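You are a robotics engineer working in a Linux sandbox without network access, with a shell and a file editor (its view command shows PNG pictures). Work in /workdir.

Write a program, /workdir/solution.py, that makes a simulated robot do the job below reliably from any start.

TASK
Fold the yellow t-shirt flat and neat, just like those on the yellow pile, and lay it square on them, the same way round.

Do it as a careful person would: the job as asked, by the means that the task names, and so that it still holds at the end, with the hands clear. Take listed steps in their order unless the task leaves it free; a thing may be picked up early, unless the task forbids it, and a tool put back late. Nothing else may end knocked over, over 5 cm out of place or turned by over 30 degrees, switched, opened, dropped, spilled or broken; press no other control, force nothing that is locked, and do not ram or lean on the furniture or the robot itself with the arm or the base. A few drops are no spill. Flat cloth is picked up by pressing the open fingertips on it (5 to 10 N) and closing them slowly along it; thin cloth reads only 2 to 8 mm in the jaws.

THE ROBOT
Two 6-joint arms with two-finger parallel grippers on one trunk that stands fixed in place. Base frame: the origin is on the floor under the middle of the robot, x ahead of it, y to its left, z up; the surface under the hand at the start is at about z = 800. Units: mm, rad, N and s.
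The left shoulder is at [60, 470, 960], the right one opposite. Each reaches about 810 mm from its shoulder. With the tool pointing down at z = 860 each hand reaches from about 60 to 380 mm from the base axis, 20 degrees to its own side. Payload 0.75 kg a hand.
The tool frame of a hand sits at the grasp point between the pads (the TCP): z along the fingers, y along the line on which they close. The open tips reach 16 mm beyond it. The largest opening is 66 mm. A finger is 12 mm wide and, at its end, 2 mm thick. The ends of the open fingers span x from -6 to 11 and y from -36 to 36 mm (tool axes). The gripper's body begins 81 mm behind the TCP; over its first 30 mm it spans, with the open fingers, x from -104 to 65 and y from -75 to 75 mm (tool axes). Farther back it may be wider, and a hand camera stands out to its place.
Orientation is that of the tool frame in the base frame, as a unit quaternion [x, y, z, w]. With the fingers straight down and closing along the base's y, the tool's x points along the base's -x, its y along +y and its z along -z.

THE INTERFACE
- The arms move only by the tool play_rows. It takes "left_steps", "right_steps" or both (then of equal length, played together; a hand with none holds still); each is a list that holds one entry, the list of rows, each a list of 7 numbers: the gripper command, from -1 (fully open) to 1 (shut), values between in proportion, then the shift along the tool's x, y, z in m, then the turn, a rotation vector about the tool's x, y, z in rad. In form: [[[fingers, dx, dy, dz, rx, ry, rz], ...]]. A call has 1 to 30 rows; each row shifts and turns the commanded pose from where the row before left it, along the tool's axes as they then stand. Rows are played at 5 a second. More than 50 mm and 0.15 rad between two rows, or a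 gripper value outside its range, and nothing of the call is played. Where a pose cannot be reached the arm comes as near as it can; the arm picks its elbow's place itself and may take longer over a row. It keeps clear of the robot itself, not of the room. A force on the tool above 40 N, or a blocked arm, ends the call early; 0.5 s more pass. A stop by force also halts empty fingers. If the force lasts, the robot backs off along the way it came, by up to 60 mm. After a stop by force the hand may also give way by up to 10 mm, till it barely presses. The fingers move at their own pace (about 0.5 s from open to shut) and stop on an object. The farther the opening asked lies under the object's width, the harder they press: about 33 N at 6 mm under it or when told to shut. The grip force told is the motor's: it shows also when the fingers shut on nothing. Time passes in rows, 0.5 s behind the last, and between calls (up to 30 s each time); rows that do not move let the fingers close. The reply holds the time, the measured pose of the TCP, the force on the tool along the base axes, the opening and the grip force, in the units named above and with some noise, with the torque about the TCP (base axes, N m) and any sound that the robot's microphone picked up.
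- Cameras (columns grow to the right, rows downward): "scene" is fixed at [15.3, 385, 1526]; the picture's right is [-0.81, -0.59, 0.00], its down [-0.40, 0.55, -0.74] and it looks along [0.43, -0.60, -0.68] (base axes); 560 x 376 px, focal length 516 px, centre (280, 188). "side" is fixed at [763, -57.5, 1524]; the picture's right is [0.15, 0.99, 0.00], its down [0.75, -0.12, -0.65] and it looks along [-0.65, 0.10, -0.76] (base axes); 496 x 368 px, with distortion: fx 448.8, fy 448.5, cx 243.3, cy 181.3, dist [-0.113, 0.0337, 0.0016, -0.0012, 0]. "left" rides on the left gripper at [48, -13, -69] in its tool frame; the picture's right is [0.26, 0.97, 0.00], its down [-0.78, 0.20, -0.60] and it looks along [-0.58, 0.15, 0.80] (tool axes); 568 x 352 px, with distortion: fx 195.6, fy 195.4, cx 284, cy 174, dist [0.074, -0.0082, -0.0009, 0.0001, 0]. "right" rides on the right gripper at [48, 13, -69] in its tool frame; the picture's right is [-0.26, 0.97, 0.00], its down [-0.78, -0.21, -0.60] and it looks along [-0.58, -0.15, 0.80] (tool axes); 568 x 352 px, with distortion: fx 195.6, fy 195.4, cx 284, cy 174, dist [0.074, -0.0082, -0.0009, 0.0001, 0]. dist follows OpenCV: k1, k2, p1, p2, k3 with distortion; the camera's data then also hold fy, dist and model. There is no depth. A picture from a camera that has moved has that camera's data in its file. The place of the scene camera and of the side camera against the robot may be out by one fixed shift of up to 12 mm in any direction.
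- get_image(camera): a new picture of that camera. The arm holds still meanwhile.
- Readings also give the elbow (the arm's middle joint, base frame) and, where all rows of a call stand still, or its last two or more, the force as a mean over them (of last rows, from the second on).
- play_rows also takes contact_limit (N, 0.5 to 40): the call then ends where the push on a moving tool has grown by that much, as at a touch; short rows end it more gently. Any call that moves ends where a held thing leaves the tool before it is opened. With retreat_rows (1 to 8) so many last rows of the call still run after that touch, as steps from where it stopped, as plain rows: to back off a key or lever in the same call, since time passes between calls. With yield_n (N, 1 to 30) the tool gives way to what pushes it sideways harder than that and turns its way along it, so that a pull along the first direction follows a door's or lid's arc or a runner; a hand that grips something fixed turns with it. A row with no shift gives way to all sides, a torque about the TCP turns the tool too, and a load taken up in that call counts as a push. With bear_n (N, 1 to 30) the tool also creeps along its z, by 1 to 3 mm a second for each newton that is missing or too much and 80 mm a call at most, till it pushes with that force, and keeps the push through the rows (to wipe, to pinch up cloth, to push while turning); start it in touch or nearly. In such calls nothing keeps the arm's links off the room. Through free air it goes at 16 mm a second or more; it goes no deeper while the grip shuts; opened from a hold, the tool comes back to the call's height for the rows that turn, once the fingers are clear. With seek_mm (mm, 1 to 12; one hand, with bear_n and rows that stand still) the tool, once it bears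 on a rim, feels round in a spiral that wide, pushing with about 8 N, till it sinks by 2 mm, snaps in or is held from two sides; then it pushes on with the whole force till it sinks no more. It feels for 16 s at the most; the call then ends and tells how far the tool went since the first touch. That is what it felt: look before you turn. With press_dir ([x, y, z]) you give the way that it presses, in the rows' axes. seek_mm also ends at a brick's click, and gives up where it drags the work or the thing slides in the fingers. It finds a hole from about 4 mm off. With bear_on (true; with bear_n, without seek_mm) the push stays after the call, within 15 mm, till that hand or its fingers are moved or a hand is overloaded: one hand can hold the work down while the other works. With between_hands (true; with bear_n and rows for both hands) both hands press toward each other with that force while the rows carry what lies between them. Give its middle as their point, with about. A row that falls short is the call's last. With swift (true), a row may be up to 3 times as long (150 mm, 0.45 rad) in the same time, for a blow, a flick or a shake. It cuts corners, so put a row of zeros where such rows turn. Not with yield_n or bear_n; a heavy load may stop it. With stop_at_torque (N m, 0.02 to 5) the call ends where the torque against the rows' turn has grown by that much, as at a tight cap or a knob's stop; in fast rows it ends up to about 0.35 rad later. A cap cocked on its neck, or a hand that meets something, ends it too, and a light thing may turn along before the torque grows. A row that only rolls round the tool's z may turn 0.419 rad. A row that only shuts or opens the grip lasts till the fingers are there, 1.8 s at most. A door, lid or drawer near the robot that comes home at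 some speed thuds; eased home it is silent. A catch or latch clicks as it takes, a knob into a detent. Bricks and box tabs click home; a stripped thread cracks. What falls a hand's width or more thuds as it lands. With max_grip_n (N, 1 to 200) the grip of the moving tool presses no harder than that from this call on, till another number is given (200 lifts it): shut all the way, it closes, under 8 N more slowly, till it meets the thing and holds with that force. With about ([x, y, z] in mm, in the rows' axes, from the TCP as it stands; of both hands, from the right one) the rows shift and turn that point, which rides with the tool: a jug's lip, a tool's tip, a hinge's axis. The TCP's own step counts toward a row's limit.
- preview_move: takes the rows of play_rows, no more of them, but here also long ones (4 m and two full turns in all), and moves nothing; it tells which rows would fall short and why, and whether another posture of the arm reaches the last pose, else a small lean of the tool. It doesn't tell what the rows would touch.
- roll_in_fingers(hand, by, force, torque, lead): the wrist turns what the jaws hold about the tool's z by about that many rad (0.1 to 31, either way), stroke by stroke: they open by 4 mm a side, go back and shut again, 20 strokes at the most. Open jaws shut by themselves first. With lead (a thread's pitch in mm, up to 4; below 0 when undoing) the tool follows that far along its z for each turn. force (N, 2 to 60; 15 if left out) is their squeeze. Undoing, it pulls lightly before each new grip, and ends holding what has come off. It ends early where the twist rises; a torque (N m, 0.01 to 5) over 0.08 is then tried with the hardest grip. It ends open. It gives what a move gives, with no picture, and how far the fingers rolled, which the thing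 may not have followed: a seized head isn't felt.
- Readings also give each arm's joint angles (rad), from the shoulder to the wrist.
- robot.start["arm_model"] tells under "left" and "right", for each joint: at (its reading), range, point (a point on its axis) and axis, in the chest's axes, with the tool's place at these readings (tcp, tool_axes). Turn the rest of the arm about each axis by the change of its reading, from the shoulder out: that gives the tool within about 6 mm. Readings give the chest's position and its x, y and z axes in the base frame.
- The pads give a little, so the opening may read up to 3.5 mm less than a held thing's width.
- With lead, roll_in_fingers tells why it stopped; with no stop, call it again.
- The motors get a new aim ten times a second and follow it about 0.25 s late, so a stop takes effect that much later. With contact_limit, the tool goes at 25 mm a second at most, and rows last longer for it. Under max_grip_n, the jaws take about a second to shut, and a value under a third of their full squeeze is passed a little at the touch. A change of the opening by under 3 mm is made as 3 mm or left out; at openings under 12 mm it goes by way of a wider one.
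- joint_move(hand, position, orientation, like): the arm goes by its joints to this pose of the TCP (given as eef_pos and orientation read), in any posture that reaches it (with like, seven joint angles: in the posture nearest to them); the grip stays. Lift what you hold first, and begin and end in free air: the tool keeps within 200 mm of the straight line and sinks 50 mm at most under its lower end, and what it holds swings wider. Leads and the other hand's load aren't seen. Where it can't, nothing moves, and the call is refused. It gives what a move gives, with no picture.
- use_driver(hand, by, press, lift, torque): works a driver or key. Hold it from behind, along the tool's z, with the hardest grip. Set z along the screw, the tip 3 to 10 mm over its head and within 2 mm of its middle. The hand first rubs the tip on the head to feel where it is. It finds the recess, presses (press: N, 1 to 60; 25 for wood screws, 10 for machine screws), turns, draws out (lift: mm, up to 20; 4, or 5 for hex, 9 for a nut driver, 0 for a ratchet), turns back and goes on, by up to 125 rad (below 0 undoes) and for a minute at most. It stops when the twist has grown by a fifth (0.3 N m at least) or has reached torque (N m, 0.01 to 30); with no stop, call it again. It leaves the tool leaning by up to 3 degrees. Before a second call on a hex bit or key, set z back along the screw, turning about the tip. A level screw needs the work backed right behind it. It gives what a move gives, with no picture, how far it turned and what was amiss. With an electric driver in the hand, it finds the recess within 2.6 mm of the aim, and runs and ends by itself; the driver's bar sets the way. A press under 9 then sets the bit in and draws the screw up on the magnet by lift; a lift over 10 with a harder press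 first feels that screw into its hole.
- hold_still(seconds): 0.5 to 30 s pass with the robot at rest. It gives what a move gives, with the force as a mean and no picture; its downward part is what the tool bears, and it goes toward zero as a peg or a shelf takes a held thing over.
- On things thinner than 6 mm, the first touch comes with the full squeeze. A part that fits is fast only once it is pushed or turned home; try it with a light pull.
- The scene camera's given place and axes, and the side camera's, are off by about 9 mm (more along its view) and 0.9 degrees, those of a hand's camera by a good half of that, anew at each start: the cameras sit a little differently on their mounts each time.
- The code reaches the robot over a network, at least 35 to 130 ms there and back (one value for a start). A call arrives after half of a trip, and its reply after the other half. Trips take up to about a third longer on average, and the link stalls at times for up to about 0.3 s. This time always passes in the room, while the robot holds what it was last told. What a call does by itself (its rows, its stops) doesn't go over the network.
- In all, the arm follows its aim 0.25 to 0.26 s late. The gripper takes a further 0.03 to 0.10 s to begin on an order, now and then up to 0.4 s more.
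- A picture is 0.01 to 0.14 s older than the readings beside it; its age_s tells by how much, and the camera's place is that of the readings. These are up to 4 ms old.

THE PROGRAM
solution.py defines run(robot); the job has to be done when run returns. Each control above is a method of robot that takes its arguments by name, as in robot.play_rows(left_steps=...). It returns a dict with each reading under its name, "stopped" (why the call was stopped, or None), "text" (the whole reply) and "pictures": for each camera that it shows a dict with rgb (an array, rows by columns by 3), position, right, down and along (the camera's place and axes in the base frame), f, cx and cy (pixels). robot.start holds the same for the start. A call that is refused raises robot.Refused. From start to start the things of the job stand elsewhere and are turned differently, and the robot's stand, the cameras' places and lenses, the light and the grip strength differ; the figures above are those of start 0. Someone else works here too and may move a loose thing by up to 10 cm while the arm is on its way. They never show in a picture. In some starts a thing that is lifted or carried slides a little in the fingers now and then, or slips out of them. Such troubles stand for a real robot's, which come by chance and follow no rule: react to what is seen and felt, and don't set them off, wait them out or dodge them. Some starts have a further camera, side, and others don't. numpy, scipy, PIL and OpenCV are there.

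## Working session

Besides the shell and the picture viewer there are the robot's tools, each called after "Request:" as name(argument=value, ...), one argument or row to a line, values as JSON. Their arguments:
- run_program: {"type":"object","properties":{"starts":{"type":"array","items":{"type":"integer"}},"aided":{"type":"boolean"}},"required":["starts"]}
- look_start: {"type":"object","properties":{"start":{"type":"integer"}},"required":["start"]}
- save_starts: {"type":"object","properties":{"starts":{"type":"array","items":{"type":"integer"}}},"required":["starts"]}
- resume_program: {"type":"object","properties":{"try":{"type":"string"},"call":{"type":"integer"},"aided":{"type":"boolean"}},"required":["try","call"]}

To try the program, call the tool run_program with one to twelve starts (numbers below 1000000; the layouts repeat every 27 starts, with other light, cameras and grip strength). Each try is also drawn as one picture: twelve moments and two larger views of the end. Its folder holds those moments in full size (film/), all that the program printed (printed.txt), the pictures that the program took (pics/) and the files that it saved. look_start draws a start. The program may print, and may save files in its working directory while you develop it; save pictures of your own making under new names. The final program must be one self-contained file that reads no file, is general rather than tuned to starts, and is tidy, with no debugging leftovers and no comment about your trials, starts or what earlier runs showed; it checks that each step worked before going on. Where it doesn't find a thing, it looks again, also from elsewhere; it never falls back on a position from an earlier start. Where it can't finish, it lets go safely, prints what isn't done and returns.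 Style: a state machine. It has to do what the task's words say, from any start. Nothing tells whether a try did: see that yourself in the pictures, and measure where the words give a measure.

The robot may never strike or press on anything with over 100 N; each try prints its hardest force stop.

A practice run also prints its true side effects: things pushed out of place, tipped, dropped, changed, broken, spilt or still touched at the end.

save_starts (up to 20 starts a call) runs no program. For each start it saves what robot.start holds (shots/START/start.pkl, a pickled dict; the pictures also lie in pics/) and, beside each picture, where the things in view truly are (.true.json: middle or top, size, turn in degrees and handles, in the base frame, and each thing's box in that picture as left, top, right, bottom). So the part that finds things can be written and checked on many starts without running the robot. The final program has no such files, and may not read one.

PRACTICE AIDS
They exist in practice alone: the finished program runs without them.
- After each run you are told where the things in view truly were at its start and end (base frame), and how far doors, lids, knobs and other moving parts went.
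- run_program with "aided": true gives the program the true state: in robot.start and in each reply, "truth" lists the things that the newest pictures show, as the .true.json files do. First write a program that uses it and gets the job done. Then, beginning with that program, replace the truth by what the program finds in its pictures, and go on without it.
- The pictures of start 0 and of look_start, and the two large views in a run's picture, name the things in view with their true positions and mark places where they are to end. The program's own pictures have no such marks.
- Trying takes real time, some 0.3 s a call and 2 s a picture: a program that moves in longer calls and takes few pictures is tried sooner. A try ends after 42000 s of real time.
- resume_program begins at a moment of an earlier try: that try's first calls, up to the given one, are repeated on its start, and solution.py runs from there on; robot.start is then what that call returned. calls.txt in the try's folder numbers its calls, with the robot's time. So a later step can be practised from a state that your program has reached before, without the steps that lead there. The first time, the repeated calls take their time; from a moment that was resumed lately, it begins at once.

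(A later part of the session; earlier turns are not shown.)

```bash
cd /workdir; cat src/c_sight.py
```

```text
# ---------------------------------------------------------------- seeing cloth

class Sight:
    """What some views show together on a level plane: yellow cloth, the ink of its print and bare ground."""

    def __init__(self, views, grid, height=TABLE + 4):
        self.grid = grid
        total, share, inked = np.zeros((3, *grid.shape), np.float32)
        self.bare = np.zeros(grid.shape, bool)
        for view in views:
            yellow, ink, weight = self.classify(view, grid, height)
            total += weight
            share += weight * yellow
            inked += weight * ink
            self.bare |= (yellow < 0.15) & (weight > 0.1 * weight.max())
        self.seen = total > 0
        self.yellow = self.seen & (share > 0.5 * total) & ~self.bare
        self.ink = inked / (total + 1e-12)

    @staticmethod
    def classify(view, grid, height):
        """How yellow (0 to 1) each cell looks, how much darker than a fold's warm shade, and how sharply the view sees it."""
        smooth = cv2.GaussianBlur(view.rgb, (0, 0), 0.6)
        tone = np.log(smooth + 8)
        hue = (tone - np.log(290 - smooth)) @ (-1.5, 2.5, -1.0)
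        light = cv2.GaussianBlur(view.rgb.max(-1), (0, 0), 1.0)
        dark = light < 0.45 * np.percentile(light, 85)
        fingers = morph(morph(dark, cv2.MORPH_OPEN, 3), cv2.MORPH_DILATE, 4)
        flat, seen = view.flatten(np.dstack([hue, tone @ (-1.0, 0.4, 0.27), fingers]), grid, height)
        seen &= flat[..., 2] < 0.01
        drop = view.position[2] - height
        distance = np.hypot(np.linalg.norm(grid.places - view.position[:2], axis=-1), drop)
        seen &= distance < 2.3 * drop
        if seen.sum() < 500:
            return np.zeros((3, *grid.shape), np.float32)
        index = flat[..., 0]
        wood = np.percentile(index[seen], 20)
        wood = np.median(index[seen & (index < wood + 0.2)])
        coloured = seen & (index > wood + 0.3)
        if coloured.sum() < 200:
            return np.zeros(grid.shape), np.zeros(grid.shape), seen * (drop / distance ** 2) ** 2
        cloth = np.percentile(index[coloured], 30)
        yellow = np.clip((index - wood) / (cloth - wood), 0, 1)
        return yellow, flat[..., 1] - np.median(flat[..., 1][coloured]), seen * (drop / distance ** 2) ** 2

    def patches(self, least=4000.0, outside=None):
        """The patches of cloth larger than an area, the largest first; a rectangle may be left out."""
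        mask = self.yellow if outside is None else self.yellow & (outside.beyond(self.grid.places) > 0)
        mask = morph(morph(mask, cv2.MORPH_CLOSE, 2), cv2.MORPH_OPEN, 2)
        outlines, _ = cv2.findContours(mask.astype(np.uint8), cv2.RETR_EXTERNAL, cv2.CHAIN_APPROX_NONE)
        found = [Patch(self, self.grid.place(o[:, 0])) for o in outlines if cv2.contourArea(o) * self.grid.step ** 2 > least]
        return sorted(found, key=lambda patch: -patch.area)


class Box(NamedTuple):
    centre: np.ndarray
    along: np.ndarray
    length: float
    width: float

    def point(self, along=0.0, across=0.0):
        return self.centre + self.along * along + left_of(self.along) * across

    def local(self, places):
        return (places - self.centre) @ np.array([self.along, left_of(self.along)]).T

    def beyond(self, places):
        """How far places lie outside the rectangle."""
        return (np.abs(self.local(places)) - (self.length / 2, self.width / 2)).max(-1)


class Patch:
    """The outline of a piece of cloth."""

    def __init__(self, sight, outline):
        self.sight, self.grid, self.outline = sight, sight.grid, outline
        self.mask = self.grid.fill(outline)
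        self.points = self.grid.places[self.mask]
        self.area = len(self.points) * self.grid.step ** 2
        self.centre = self.points.mean(0)
        rim = morph(self.mask, cv2.MORPH_DILATE, 2) & ~self.mask
        self.hidden = max(float((~sight.seen[part]).mean()) for part in (rim, self.mask))

    def tip(self, way, near=None, within=np.inf):
        """The point of the outline that lies farthest along a direction."""
        ring = resampled(self.outline, 2.0)
        if near is not None:
            gap = np.linalg.norm(ring - near, axis=1)
            ring = ring[gap <= max(within, gap.min())]
        reach = ring @ way
        close = (reach > reach.max() - 3) & (np.linalg.norm(ring - ring[np.argmax(reach)], axis=1) < 20)
        return ring[close].mean(0)

    def pointing(self, tip, radius=70.0):
        """The direction in which a tip of the outline points."""
        return unit(tip - self.points[np.linalg.norm(self.points - tip, axis=1) < radius].mean(0))

    def profile(self, way, place, offsets):
        """How far the cloth reaches from a place along a direction, on lines so far to the left of it."""
        ahead, aside = np.array([way, left_of(way)]) @ (self.outline - place).T
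        return np.array([ahead[np.abs(aside - offset) < 2.5].max(initial=0.0) for offset in offsets])

    def end(self, way, place):
        """Where the cloth ends along a direction, on the line through a place."""
        return place + way * self.profile(way, place, (-4.0, 0.0, 4.0)).max()

    def print_near(self, place, within):
        """The darkest spot of ink near a place, and how much it stands out from the cloth round it."""
        inner = (morph(self.mask, cv2.MORPH_ERODE, 4) & self.sight.seen).astype(np.float32)
        ink = np.clip(self.sight.ink, -0.1, 0.2) * inner
        spot, wide = (cv2.GaussianBlur(ink, (0, 0), s / self.grid.step) / (cv2.GaussianBlur(inner, (0, 0), s / self.grid.step) + 0.1)
                      for s in (11.0, 40.0))
        near = np.linalg.norm(self.grid.places - place, axis=-1) < within
        _, strength, _, pixel = cv2.minMaxLoc((spot - wide) * near)
        return self.grid.place(pixel), strength

    def box(self, way):
        """The smallest rectangle round the patch, its first axis being the one nearest to a direction."""
        angle = cv2.minAreaRect(self.outline.astype(np.float32))[2]
        along = direction(heading(way) + wrap(angle - heading(way), 90))
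        axes = np.array([along, left_of(along)])
        low, high = (self.outline @ axes.T).min(0), (self.outline @ axes.T).max(0)
        return Box((low + high) / 2 @ axes, along, *(high - low))

    def flaps(self):
        """(end, outward direction, score) of the parts that stick out; those between two notches come first."""
        ring = resampled(self.outline, 3.0)
        hull = cv2.convexHull(ring.astype(np.float32))
        depth = np.array([cv2.pointPolygonTest(hull, point, True) for point in ring.tolist()])
        around = np.arange(1, 34)
        found = []
        for i in np.flatnonzero(depth < 2.0):
            before, after = (i - around) % len(ring), (i + around) % len(ring)
            notches = np.array([before[np.argmax(depth[before] + around * 0.05)], after[np.argmax(depth[after] + around * 0.05)]])
            root, chord = ring[notches].mean(0), np.diff(ring[notches], axis=0)[0]
            way = unit([chord[1], -chord[0]])
            way *= np.sign(way @ (ring[i] - root) + 1e-9)
            part = ring[np.concatenate([before, after])]
            middle = part[np.argmin(np.abs((part - root) @ unit(chord)) + 1e3 * ((part - root) @ way < 0))]
            length = (middle - root) @ way
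            found.append((middle, way, 3 * depth[notches].min() + 40 * length / (np.linalg.norm(chord) + 20)))
        flaps = []
        for flap in sorted(found, key=lambda flap: -flap[2]):
            if all(np.linalg.norm(flap[0] - other[0]) > 60 for other in flaps):
                flaps.append(flap)
        return flaps


def resampled(outline, step):
    """A closed outline, smoothed a little, with evenly spaced points."""
    ring = sum(np.roll(outline, shift, 0) for shift in range(-2, 3)) / 5
    ring = np.vstack([ring, ring[:1]])
    run = np.concatenate([[0.0], np.cumsum(np.linalg.norm(np.diff(ring, axis=0), axis=1))])
    return np.column_stack([np.interp(np.arange(0, run[-1], step), run, column) for column in ring.T])


# One side of a flat t-shirt: along the seam from the hem, and outward from the seam.
BODY_WIDTH, BODY_LENGTH = 348.0, 482.0
PRINT = np.array([315.0, -BODY_WIDTH / 2])
ARMPIT, CUFF_LOW, CUFF_TOP = np.array([(288.0, 0.0), (287.0, 36.0), (374.0, 86.0)])
SHOULDER_END, COLLAR_END = np.array([(432.0, 0.0), (461.0, -78.0)])
SHOULDER_SLANT = heading(COLLAR_END - CUFF_TOP)
SIDE_LINE = np.vstack([np.linspace((60.0, 0.0), ARMPIT, 14), np.linspace(ARMPIT, CUFF_LOW, 5),
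                       np.linspace(CUFF_LOW, CUFF_TOP, 9), np.linspace(CUFF_TOP, SHOULDER_END, 9)])
SLEEVE_LINE = np.vstack([np.linspace(CUFF_LOW, CUFF_TOP, 11), np.linspace(CUFF_TOP, SHOULDER_END, 9), np.linspace(SHOULDER_END, COLLAR_END, 6)])
HEM_LINE = np.vstack([np.linspace((180.0, 0.0), (0.0, 0.0), 10), np.linspace((0.0, 0.0), (0.0, -BODY_WIDTH), 17),
                      np.linspace((0.0, -BODY_WIDTH), (180.0, -BODY_WIDTH), 10)])
# The collar's end of the outline: from the middle of the neck sideways, and outward.
COLLAR_LINE = np.array([(0.0, 0.0), (37.0, 6.0), (56.0, 17.0), (74.0, 2.0), (90.0, -4.0)])


class Side(NamedTuple):
    """A side seam with its sleeve, as found in an outline."""
    origin: np.ndarray
    along: np.ndarray
    out: np.ndarray
    misfit: float

    def place(self, local):
        return self.origin + np.asarray(local) @ np.array([self.along, self.out])

    def local(self, place):
        return (place - self.origin) @ np.array([self.along, self.out]).T

    @property
    def is_right(self):
        """Whether it is on the right as one looks from the hem to the collar."""
        return left_of(self.out) @ self.along > 0

    def opposite(self):
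        return self._replace(origin=self.place((0.0, -BODY_WIDTH)), out=-self.out)


def find_sides(patch, line, anchor, slant=0.0):
    """Where a line of the shirt's pattern lies on the outline, the best fit first.

    The anchor is a point of the line with 180 mm of straight edge behind it, which runs at a slant to the seam.
    """
    ring = resampled(patch.outline, 3.0)
    tree = cKDTree(ring)
    turning = np.sign(cv2.contourArea(ring.astype(np.float32), True))
    guesses = []
    for i in range(0, len(ring), 2):
        for way in (1, -1):
            along = direction(heading(ring[i] - ring[(i - 60 * way) % len(ring)]) + slant * way * turning)
            out = -left_of(along) * way * turning
            side = Side(ring[i] - anchor @ np.array([along, out]), along, out, 0.0)
            guesses.append(side._replace(misfit=np.minimum(tree.query(side.place(line))[0], 30).mean()))
    fitted = []
    for side in sorted(guesses, key=lambda side: side.misfit)[:16]:
        for _ in range(12):
            points = side.place(line)
            gap, nearest = tree.query(points)
            weight = 1 / (1 + (gap / 8) ** 2)
            mine, theirs = (np.average(p, 0, weight) for p in (points, ring[nearest]))
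            m = ((points - mine) * weight[:, None]).T @ (ring[nearest] - theirs)
            spin = turn(UP * heading([m[0, 0] + m[1, 1], m[0, 1] - m[1, 0]]))[:2, :2]
            side = Side(theirs + spin @ (side.origin - mine), spin @ side.along, spin @ side.out, np.sqrt((gap ** 2).mean()))
        fitted.append(side)
    sides = []
    for side in sorted(fitted, key=lambda side: side.misfit):
        if all(np.linalg.norm(side.place(CUFF_TOP) - other.place(CUFF_TOP)) > 60 for other in sides):
            sides.append(side)
    return sides


def find_neck(patch, way, place):
    """The middle of the collar where the cloth ends beyond a place, and how far the outline is from a collar's."""
    sideways = np.arange(-84.0, 85.0, 3.0)
    collar = np.interp(np.abs(sideways), *COLLAR_LINE.T)
    fits = []
    for shift in np.arange(-45.0, 46.0, 3.0):
        rest = patch.profile(way, place, sideways + shift) - collar
        slope, level = np.polyfit(sideways, rest, 1)
        fits.append((np.std(rest - np.clip(slope, -0.15, 0.15) * sideways), shift, level))
    misfit, shift, level = min(fits)
    return place + way * level + left_of(way) * shift, misfit


# ---------------------------------------------------------------- seeing the bench and the pile's board

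BOARD_LENGTH, BOARD_WIDTH, BOARD_TOP = 310.0, 270.0, TABLE + 9


def find_board(views, grid):
    """The rectangle that has the board's grey-blue inside its rim and wood outside, and the share of the rim that shows so."""
    total, votes = np.zeros((2, *grid.shape), np.float32)
    for view in views:
        yellow, _, weight = Sight.classify(view, grid, BOARD_TOP)
        weight = weight * (yellow < 0.3)
        tone = np.log(cv2.GaussianBlur(view.rgb, (0, 0), 0.8) + 8)
        blue = view.flatten(tone[..., 2] - tone[..., 0], grid, BOARD_TOP)[0]
        if (weight > 0).sum() > 500:
            total += weight
            votes += weight * np.clip((blue - np.median(blue[weight > 0])) / 0.2 - 1, -1, 1)
    votes /= total + 1e-12
    stencil = Grid(-220, 222, -220, 222, grid.step)
    middle = stencil.places.mean((0, 1))
    best = (-np.inf,)
    for angle in np.arange(-45.0, 45.0, 1.5):
        along = direction(angle)
        depth = np.minimum(BOARD_LENGTH / 2 - np.abs((stencil.places - middle) @ along),
                           BOARD_WIDTH / 2 - np.abs((stencil.places - middle) @ left_of(along)))
        rim = (np.clip(depth / 2, -1, 1) * (np.abs(depth) < 12)).astype(np.float32)
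        _, score, _, pixel = cv2.minMaxLoc(cv2.filter2D(votes, -1, rim / np.abs(rim).sum(), borderType=cv2.BORDER_CONSTANT))
        best = max(best, (score, angle, pixel))
    return Box(grid.place(best[2]), direction(best[1]), BOARD_LENGTH, BOARD_WIDTH), best[0]


def find_edge(views):
    """The x of the bench's near edge: coming from the middle, the first place where the wood ends."""
    grid = Grid(150, 640, -260, 260, 2.0)
    wood = []
    for view in views:
        light, seen = view.flatten(view.rgb.sum(-1), grid)
        yellow, _, weight = Sight.classify(view, grid, TABLE)
        usable = seen & (yellow < 0.3)
        middle = usable & (weight > 0) & (grid.places[..., 0] > 420)
        if middle.sum() > 500:
            wood.append(np.where(usable, light / np.median(light[middle]), np.nan))
    level = np.ma.median(np.ma.masked_invalid(np.hstack(wood)), axis=1).filled(0)
    drop = np.maximum(level[:-4] - level[4:], 0) / (level[:-4] + 0.1) * (level[:-4] > 0.7)
    row = int(np.argmax(drop > 0.6 * drop.max()))
    row += int(np.argmax(drop[row:row + 6])) + 2
    return float(grid.places[row, 0, 0])
```

```bash
cd /workdir; export OMP_NUM_THREADS=1; for r in runs/036_start112 runs/036_start114 runs/036_start119 runs/036_start133 runs/037_start161; do echo $r; grep -E "^   (collar|square|smooth|inspect)" $r/log.txt; grep -A1 -E "^== (check_strip|check_pack|put_back|done)" $r/log.txt | grep truth | cut -c1-260; done; cat tools/hf.py; cat tools/fz.py
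```

```text
runs/036_start112
   smooth [  2.5   2.9   6.5 107.5   1.  278.3 292.4  16.5   3.9 478. ]
   square [435.2 -74.7] [  2.1 475.2 231.   90. ]
   collar -17.20540810565319 expected -17.20540810565319 side 558.4212085916034 ahead 10.0
   square [446.7 112. ] [ -4.5 263.6 232.2  87.3]
   inspect 19 [-33.9   0.3] 0.084 Box(centre=array([ 393.8, -184.4]), along=array([ 1., -0.]), length=np.float64(230.7096062124519), width=np.float64(210.66390830850315)) Box(centre=array([ 400.4, -177.2]), along=array([ 1. , -0.1]), length=np.float64(246.20338018193848), width=np.float64(229.67089609063777))
   truth [[411, 155, 817], [483, 135, 810], [405, -232, 813], [463, -209, 823]] neck [447.0, -298.0, 802.0] top 829.0 corners [[340, 161, 813], [327, -287, 810], [559, -281, 806], [528, 160, 806]]
   truth [[379, 27, 806], [497, 34, 821], [407, 77, 812], [469, 93, 817]] neck [444.0, 6.0, 802.0] top 852.0 corners [[328, 27, 812], [557, 16, 806], [551, 234, 818], [349, 243, 820]]
   truth [[504, -128, 865], [506, -247, 861], [433, -150, 858], [383, -173, 855]] neck [489.0, -197.0, 857.0] top 894.0 corners [[285, -269, 864], [514, -276, 857], [512, -71, 860], [296, -55, 870]]
   truth [[556, -489, 865], [590, -604, 861], [493, -531, 858], [452, -566, 855]] neck [560.0, -560.0, 857.0] top 894.0 corners [[335, -477, 870], [384, -686, 864], [606, -629, 857], [547, -433, 860]]
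runs/036_start114
   smooth [  2.2   3.2   9.9 113.5   1.5 270.4 292.   21.6   8.8 478. ]
   square [436. -81.] [  0.  482.  224.   91.6]
   collar -13.495230598324724 expected -17.495230598324724 side 566.0 ahead 10.0
   square [446. 113.] [  0.  250.  236.   90.2]
   inspect 24 [-54.9 -20. ] 0.07 Box(centre=array([ 393.8, -182.1]), along=array([1. , 0.1]), length=np.float64(232.52541152728872), width=np.float64(211.74493721117838)) Box(centre=array([ 393.3, -174.3]), along=array([1. , 0.1]), length=np.float64(243.18532272932285), width=np.float64(241.76318611953894))
   truth [[399, 154, 815], [477, 138, 815], [396, -234, 809], [462, -210, 824]] neck [429.0, -314.0, 802.0] top 831.0 corners [[340, 159, 809], [326, -301, 802], [543, -307, 806], [542, 142, 812]]
   truth [[380, 15, 817], [486, 12, 807], [417, 80, 807], [490, 101, 815]] neck [450.0, -2.0, 802.0] top 836.0 corners [[345, 228, 823], [345, 9, 816], [562, 8, 809], [555, 227, 804]]
   truth [[492, -92, 865], [517, -204, 868], [412, -147, 866], [362, -193, 856]] neck [483.0, -182.0, 864.0] top 891.0 corners [[269, -83, 854], [298, -293, 862], [521, -254, 871], [496, -58, 844]]
   truth [[593, -377, 861], [621, -484, 868], [514, -433, 866], [466, -481, 856]] neck [587.0, -464.0, 863.0] top 891.0 corners [[368, -375, 854], [407, -584, 862], [628, -534, 870], [596, -343, 853]]
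runs/036_start119
   smooth [  2.4   2.1   8.3  89.5   1.2 275.4 282.4  16.    7.8 480. ]
   square [444. -75.] [  0.  470.  228.   86.7]
   collar -15.96154659116155 expected -21.96154659116155 side 549.0 ahead 10.0
   square [440.5 111.3] [ -1.1 252.4 222.6  87.8]
   inspect 26 [-53.7  -1.3] 0.066 Box(centre=array([ 393.5, -190.1]), along=array([1. , 0.1]), length=np.float64(231.8852709097535), width=np.float64(210.8652633769605)) Box(centre=array([ 386.4, -177.8]), along=array([1. , 0.1]), length=np.float64(242.65153303516587), width=np.float64(238.03554012636906))
   truth [[421, 147, 826], [459, 155, 815], [385, -231, 810], [453, -213, 826]] neck [455.0, -296.0, 802.0] top 831.0 corners [[347, 162, 811], [331, -286, 804], [558, -278, 809], [525, 163, 815]]
   truth [[372, 60, 810], [479, 10, 804], [386, 71, 807], [460, 82, 818]] neck [446.0, -3.0, 802.0] top 879.0 corners [[326, 20, 805], [551, 5, 808], [543, 221, 821], [354, 225, 821]]
   truth [[438, -115, 869], [501, -215, 869], [402, -126, 870], [396, -189, 855]] neck [494.0, -191.0, 862.0] top 899.0 corners [[276, -84, 868], [278, -286, 860], [512, -271, 854], [463, -74, 874]]
   truth [[534, -553, 869], [578, -662, 869], [496, -557, 870], [479, -618, 855]] neck [575.0, -638.0, 862.0] top 899.0 corners [[346, -692, 860], [579, -720, 854], [565, -516, 871], [379, -495, 880]]
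runs/036_start133
   smooth [  6.9  17.3 194.  131.5   6.8 174.4 256.8  59.7  44.9 428.8]
   smooth [  2.6   1.1   9.  119.5   1.1 282.1 298.8  21.    3.9 483.7]
   square [442. -80.] [  0.  476.  232.   88.7]
   collar -20.49038450452747 expected -18.49038450452747 side 559.0 ahead 10.0
   square [438.  102.3] [  1.7 246.1 230.2  91.7]
   inspect 16 [-54.  -9.] 0.071 Box(centre=array([ 408. , -197.6]), along=array([ 1., -0.]), length=np.float64(232.0), width=np.float64(206.0)) Box(centre=array([ 401. , -193.6]), along=array([ 1., -0.]), length=np.float64(238.0), width=np.float64(230.0))
   truth [[418, 152, 818], [461, 140, 814], [413, -236, 811], [465, -213, 822]] neck [437.0, -305.0, 802.0] top 826.0 corners [[336, 162, 802], [324, -295, 805], [557, -286, 808], [522, 159, 814]]
   truth [[364, 26, 819], [474, 0, 807], [413, 62, 810], [468, 80, 816]] neck [434.0, -8.0, 802.0] top 852.0 corners [[334, 217, 832], [323, 7, 806], [554, 8, 809], [544, 218, 818]]
   truth [[472, -122, 873], [519, -225, 861], [422, -165, 866], [391, -209, 858]] neck [491.0, -196.0, 858.0] top 896.0 corners [[292, -84, 861], [293, -306, 855], [525, -271, 855], [496, -95, 865]]
   truth [[572, -491, 872], [619, -593, 861], [522, -533, 866], [491, -578, 858]] neck [591.0, -564.0, 857.0] top 896.0 corners [[390, -455, 861], [394, -677, 854], [626, -639, 855], [597, -463, 862]]
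runs/037_start161
   smooth [  2.3   1.2  12.  113.5   1.5 272.2 293.7  23.2   2.7 478.7]
   smooth [  2.6   1.4   5.8 116.5   1.2 287.4 301.9   8.4   3.4 484. ]
   square [439.  -85.4] [ -1.1 483.8 222.   91.2]
   collar -4.643091856603974 expected -18.643091856603974 side 105.99999999999994 ahead -5.684341886080802e-14
   square [419. 123.] [  0.  254.  242.   90.2]
   inspect 18 [-58. -25.] 0.072 Box(centre=array([ 400., -178.]), along=array([1., 0.]), length=np.float64(232.0), width=np.float64(210.0)) Box(centre=array([ 393., -177.]), along=array([1., 0.]), length=np.float64(242.0), width=np.float64(244.0))
   truth [[424, 147, 816], [483, 144, 808], [409, -233, 808], [481, -217, 821]] neck [435.0, -313.0, 802.0] top 827.0 corners [[350, 157, 806], [332, -303, 805], [553, -297, 812], [540, 153, 810]]
   truth [[359, 33, 830], [485, 19, 816], [408, 88, 806], [482, 102, 817]] neck [431.0, 6.0, 802.0] top 851.0 corners [[336, 239, 832], [329, 20, 804], [549, 21, 812], [547, 237, 816]]
   truth [[406, 102, 804], [396, 80, 804], [523, 98, 852], [455, 110, 803]] neck [562.0, 38.0, 802.0] top 893.0 corners [[353, 25, 831], [526, -7, 806], [549, 104, 825], [340, 139, 816]]
"""hf.py RUNS: strip before and pack after the half fold"""
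exec(open('/workdir/tools/st.py').read().split("if __name__")[0])
ims=[];lab=[]
for R in sys.argv[1].split(','):
  for d in runs(R):
    F=last_views(d,'check_pack'); F0=last_views(d,'check_strip')
    if not F or not F0: continue
    C=calib(d); row=[]
    for FF,box,h in ((F0,(290,590,-350,190),807),(F,(290,590,-60,270),815)):
        V=[C.correct(load(f)) for f in FF]; G=Grid(*box,1.4); im=photo(V,G,h); ticks(im,G); marks(im,G,FF[-1]); row.append(im)
    ims.append(np.hstack(row)); lab.append(d.split('/')[-1].replace('start',''))
sheet(ims,3,'/workdir/view/a.png',lab)
"""fz.py RUNS [starts]: final stack, each inspect view rectified, with the pile's true outline"""
exec(open('/workdir/tools/st.py').read().split("if __name__")[0])
ims=[];lab=[]
for R in sys.argv[1].split(','):
  for d in runs(R):
    if len(sys.argv)>2 and d.split('start')[-1] not in sys.argv[2].split(','): continue
    F=last_views(d,'inspect')
    if not F: continue
    C=calib(d); V=[C.correct(load(f)) for f in F]
    T=[t for f in F for t in pickle.load(open(f,'rb'))['rep'].get('truth',[]) if 'folded' in t['name'] and t['centre'][2]>830]
    c=np.array(T[-1]['centre'][:2]) if T else np.array([400,-180.]); G=Grid(c[0]-170,c[0]+170,c[1]-160,c[1]+160,0.62)
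    for v in V[-3:]:
        im=photo([v],G,865); ticks(im,G); marks(im,G,F[-1])
        if T:
            B=Box(c,direction(T[-1]['yaw']+90),244,215); P=np.array([B.point(a*122,b*107.5) for a,b in((1,1),(1,-1),(-1,-1),(-1,1))])
            cv2.polylines(im,[np.rint(G.pixel(P)).astype(np.int32)],True,(255,0,0),1)
        ims.append(im); lab.append(d.split('/')[-1].replace('start',''))
sheet(ims,3,'/workdir/view/a.png',lab)
```

```bash
cd /workdir; export OMP_NUM_THREADS=1; python3 tools/hf.py runs/036_start112 runs/036_start114 runs/036_start119 runs/036_start133 runs/037_start161 2>&1 | tail -5
```

```text
  File "/workdir/tools/hf.py", line 12, in <module>
    sheet(ims,3,'/workdir/view/a.png',lab)
    ~~~~~^^^^^^^^^^^^^^^^^^^^^^^^^^^^^^^^^
  File "<string>", line 27, in sheet
ValueError: max() iterable argument is empty
```

```bash
cd /workdir; export OMP_NUM_THREADS=1; python3 tools/hf.py 036,037 2>&1 | tail -5; grep -A14 -E "^== fold_half" runs/037_start161/log.txt | cut -c1-200 | tail -5;  awk '/^== fold_half/,/^== check_pack/' runs/037_start161/log.txt | cut -c1-220
```

```text
      l [510, 145, 789, -1, 0, -12] err=[ 4.7 -2.2 12.5] F=[ 1.2  0.8 14.5] open=5.0
      r [364, 146, 798, 39, 28, 23] err=[-2.3  7.8 12.4] F=[0.5 2.8 9.6] open=2.3   
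  #132 rows=11 t=179.9 dt=2.9 wall=2895
      l [512, 233, 1115, 0, 5, -15] err=[-1.   1.1  5.2] F=[-6.3  1.3 -4.2] open=4.4
      r [361, 233, 1115, 0, 45, 63] err=[-2.8 -1.4  4.5] F=[-0.8 -5.8 -0.2] open=2.1   
== fold_half call 128 t 170.4
   truth [[424, 147, 816], [483, 144, 808], [409, -233, 808], [481, -217, 821]] neck [435.0, -313.0, 802.0] top 827.0 corners [[350, 157, 806], [332, -303, 805], [553, -297, 812], [540, 153, 810]]
   board truth [479.0, -541.0, 804.0] -2.0 top [480.0, -535.0, 840.0] -91.0 seen (array([ 470., -542.]), -2)
  #129 rows=7 t=173.2 dt=2.8 wall=2756
      l [513, 158, 847, -1, 0, -6] err=[ 0.  -1.6  5.4] F=[ 0.8 -0.8  2.1] open=45.4
      r [355, 162, 851, 39, 28, 23] err=[-1.3 -1.6  6. ] F=[0.9 0.6 1. ] open=44.9   
  #130 rows=3 t=174.4 dt=1.2 wall=2763
      l [511, 160, 794, -1, 0, -6] err=[ 1.  -1.3  7.1] F=[1.4 1.  4.3] open=45.5
      r [354, 159, 798, 39, 28, 23] err=[ 0.3  3.  12.6] F=[-0.5  0.6  5.9] open=44.9   
  #131 rows=10 t=177.0 dt=2.6 wall=2821
      l [510, 145, 789, -1, 0, -12] err=[ 4.7 -2.2 12.5] F=[ 1.2  0.8 14.5] open=5.0
      r [364, 146, 798, 39, 28, 23] err=[-2.3  7.8 12.4] F=[0.5 2.8 9.6] open=2.3   
  #132 rows=11 t=179.9 dt=2.9 wall=2895
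      l [512, 233, 1115, 0, 5, -15] err=[-1.   1.1  5.2] F=[-6.3  1.3 -4.2] open=4.4
      r [361, 233, 1115, 0, 45, 63] err=[-2.8 -1.4  4.5] F=[-0.8 -5.8 -0.2] open=2.1   
      peek truth [[416, 223, 1114], [480, 235, 1129], [409, 89, 807], [481, 99, 819]] neck [429.0, 5.0, 802.0] top 1133.0
  #134 rows=10 t=182.9 dt=3.0 wall=2971
      l [512, 116, 926, 0, 0, -12] err=[-0.9 -0.3  5.2] F=[-5.4  4.6 -1.1] open=4.4
      r [361, 103, 935, -24, 28, 23] err=[-2.2 -0.7  2.7] F=[1.9 5.7 0.3] open=2.1   
      peek truth [[394, 70, 886], [486, 107, 942], [408, 88, 807], [480, 103, 820]] neck [431.0, 6.0, 802.0] top 943.0
   collar -4.643091856603974 expected -18.643091856603974 side 105.99999999999994 ahead -5.684341886080802e-14
  #138 rows=6 t=185.3 dt=2.4 wall=3039
      l [512, 51, 852, 0, 0, -12] err=[-0.2 -1.5  5.4] F=[-6.2  5.8 -1.2] open=4.4
      r [361, 47, 852, -40, 28, 23] err=[-1.   0.   2.4] F=[ 2.1  4.6 -1.5] open=2.0   
      peek truth [[364, 35, 832], [491, 39, 864], [408, 88, 806], [481, 101, 817]] neck [431.0, 6.0, 802.0] top 869.0
  #140 rows=5 t=187.0 dt=1.7 wall=3078
      l [512, 21, 940, 0, 7, -19] err=[ 0.6 -0.2  5.7] F=[ 0.3  0.1 -1.2] open=30.4
      r [361, 17, 940, -40, 28, 23] err=[-2.5 -1.2  1.9] F=[-0.2  0.1 -1.7] open=30.0   
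== check_pack call 140 t 187.0
```

View /workdir/view/a.png

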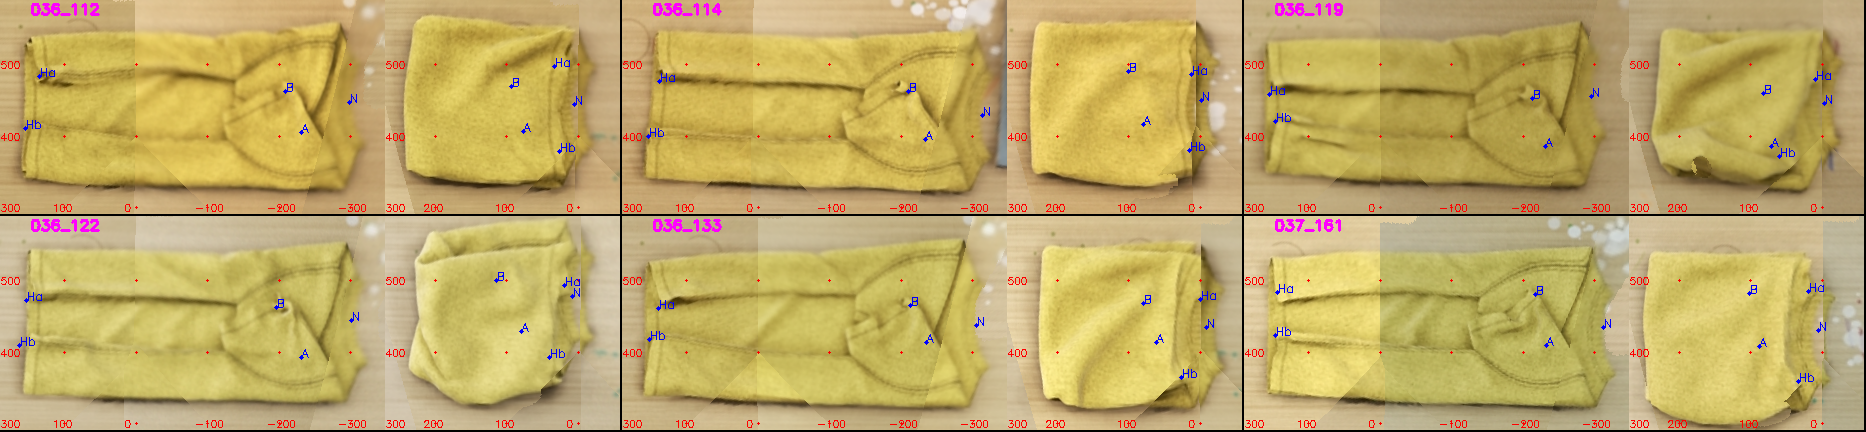

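```bash
cd /workdir; export OMP_NUM_THREADS=1; python3 tools/fz.py 036,037 2>&1 | tail -5; ls runs/036_start114 | grep -v "^v" | tr '\n' ' '; ls runs/036_start114/film
```

```text
cal.pk calls.txt film film.png k029_trail_side.png k031_take_tail_side.png k038_take_tail_side.png k040_spread_side.png k056_lay_flat_side.png k058_lay_flat_side.png k060_lay_flat_side.png k062_lay_flat_side.png k074_lay_flat_side.png k076_lay_flat_side.png k078_lay_flat_side.png k080_lay_flat_side.png k092_fold_near_side.png k094_fold_near_side.png k106_fold_half_side.png k108_fold_half_side.png k112_fold_half_side.png k140_stack_side.png k142_stack_side.png k146_stack_side.png k148_stack_side.png k150_stack_side.png k152_stack_side.png log.txt pics printed.txt s000_calibrate.pk s018_pick_up.pk s027_trail.pk s029_take_tail.pk s038_spread.pk s045_assess.pk s051_lay_flat.pk s063_assess.pk s069_lay_flat.pk s081_assess.pk s087_fold_near.pk s095_check_strip.pk s101_fold_half.pk s113_check_pack.pk s119_fetch_pile.pk s135_stack.pk s153_inspect.pk s159_put_back.pk s175_done.pk solution.py 00_0s.png
01_22s.png
02_40s.png
03_52s.png
04_73s.png
05_90s.png
06_109s.png
07_132s.png
08_158s.png
09_180s.png
10_213s.png
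11_247s.png
```

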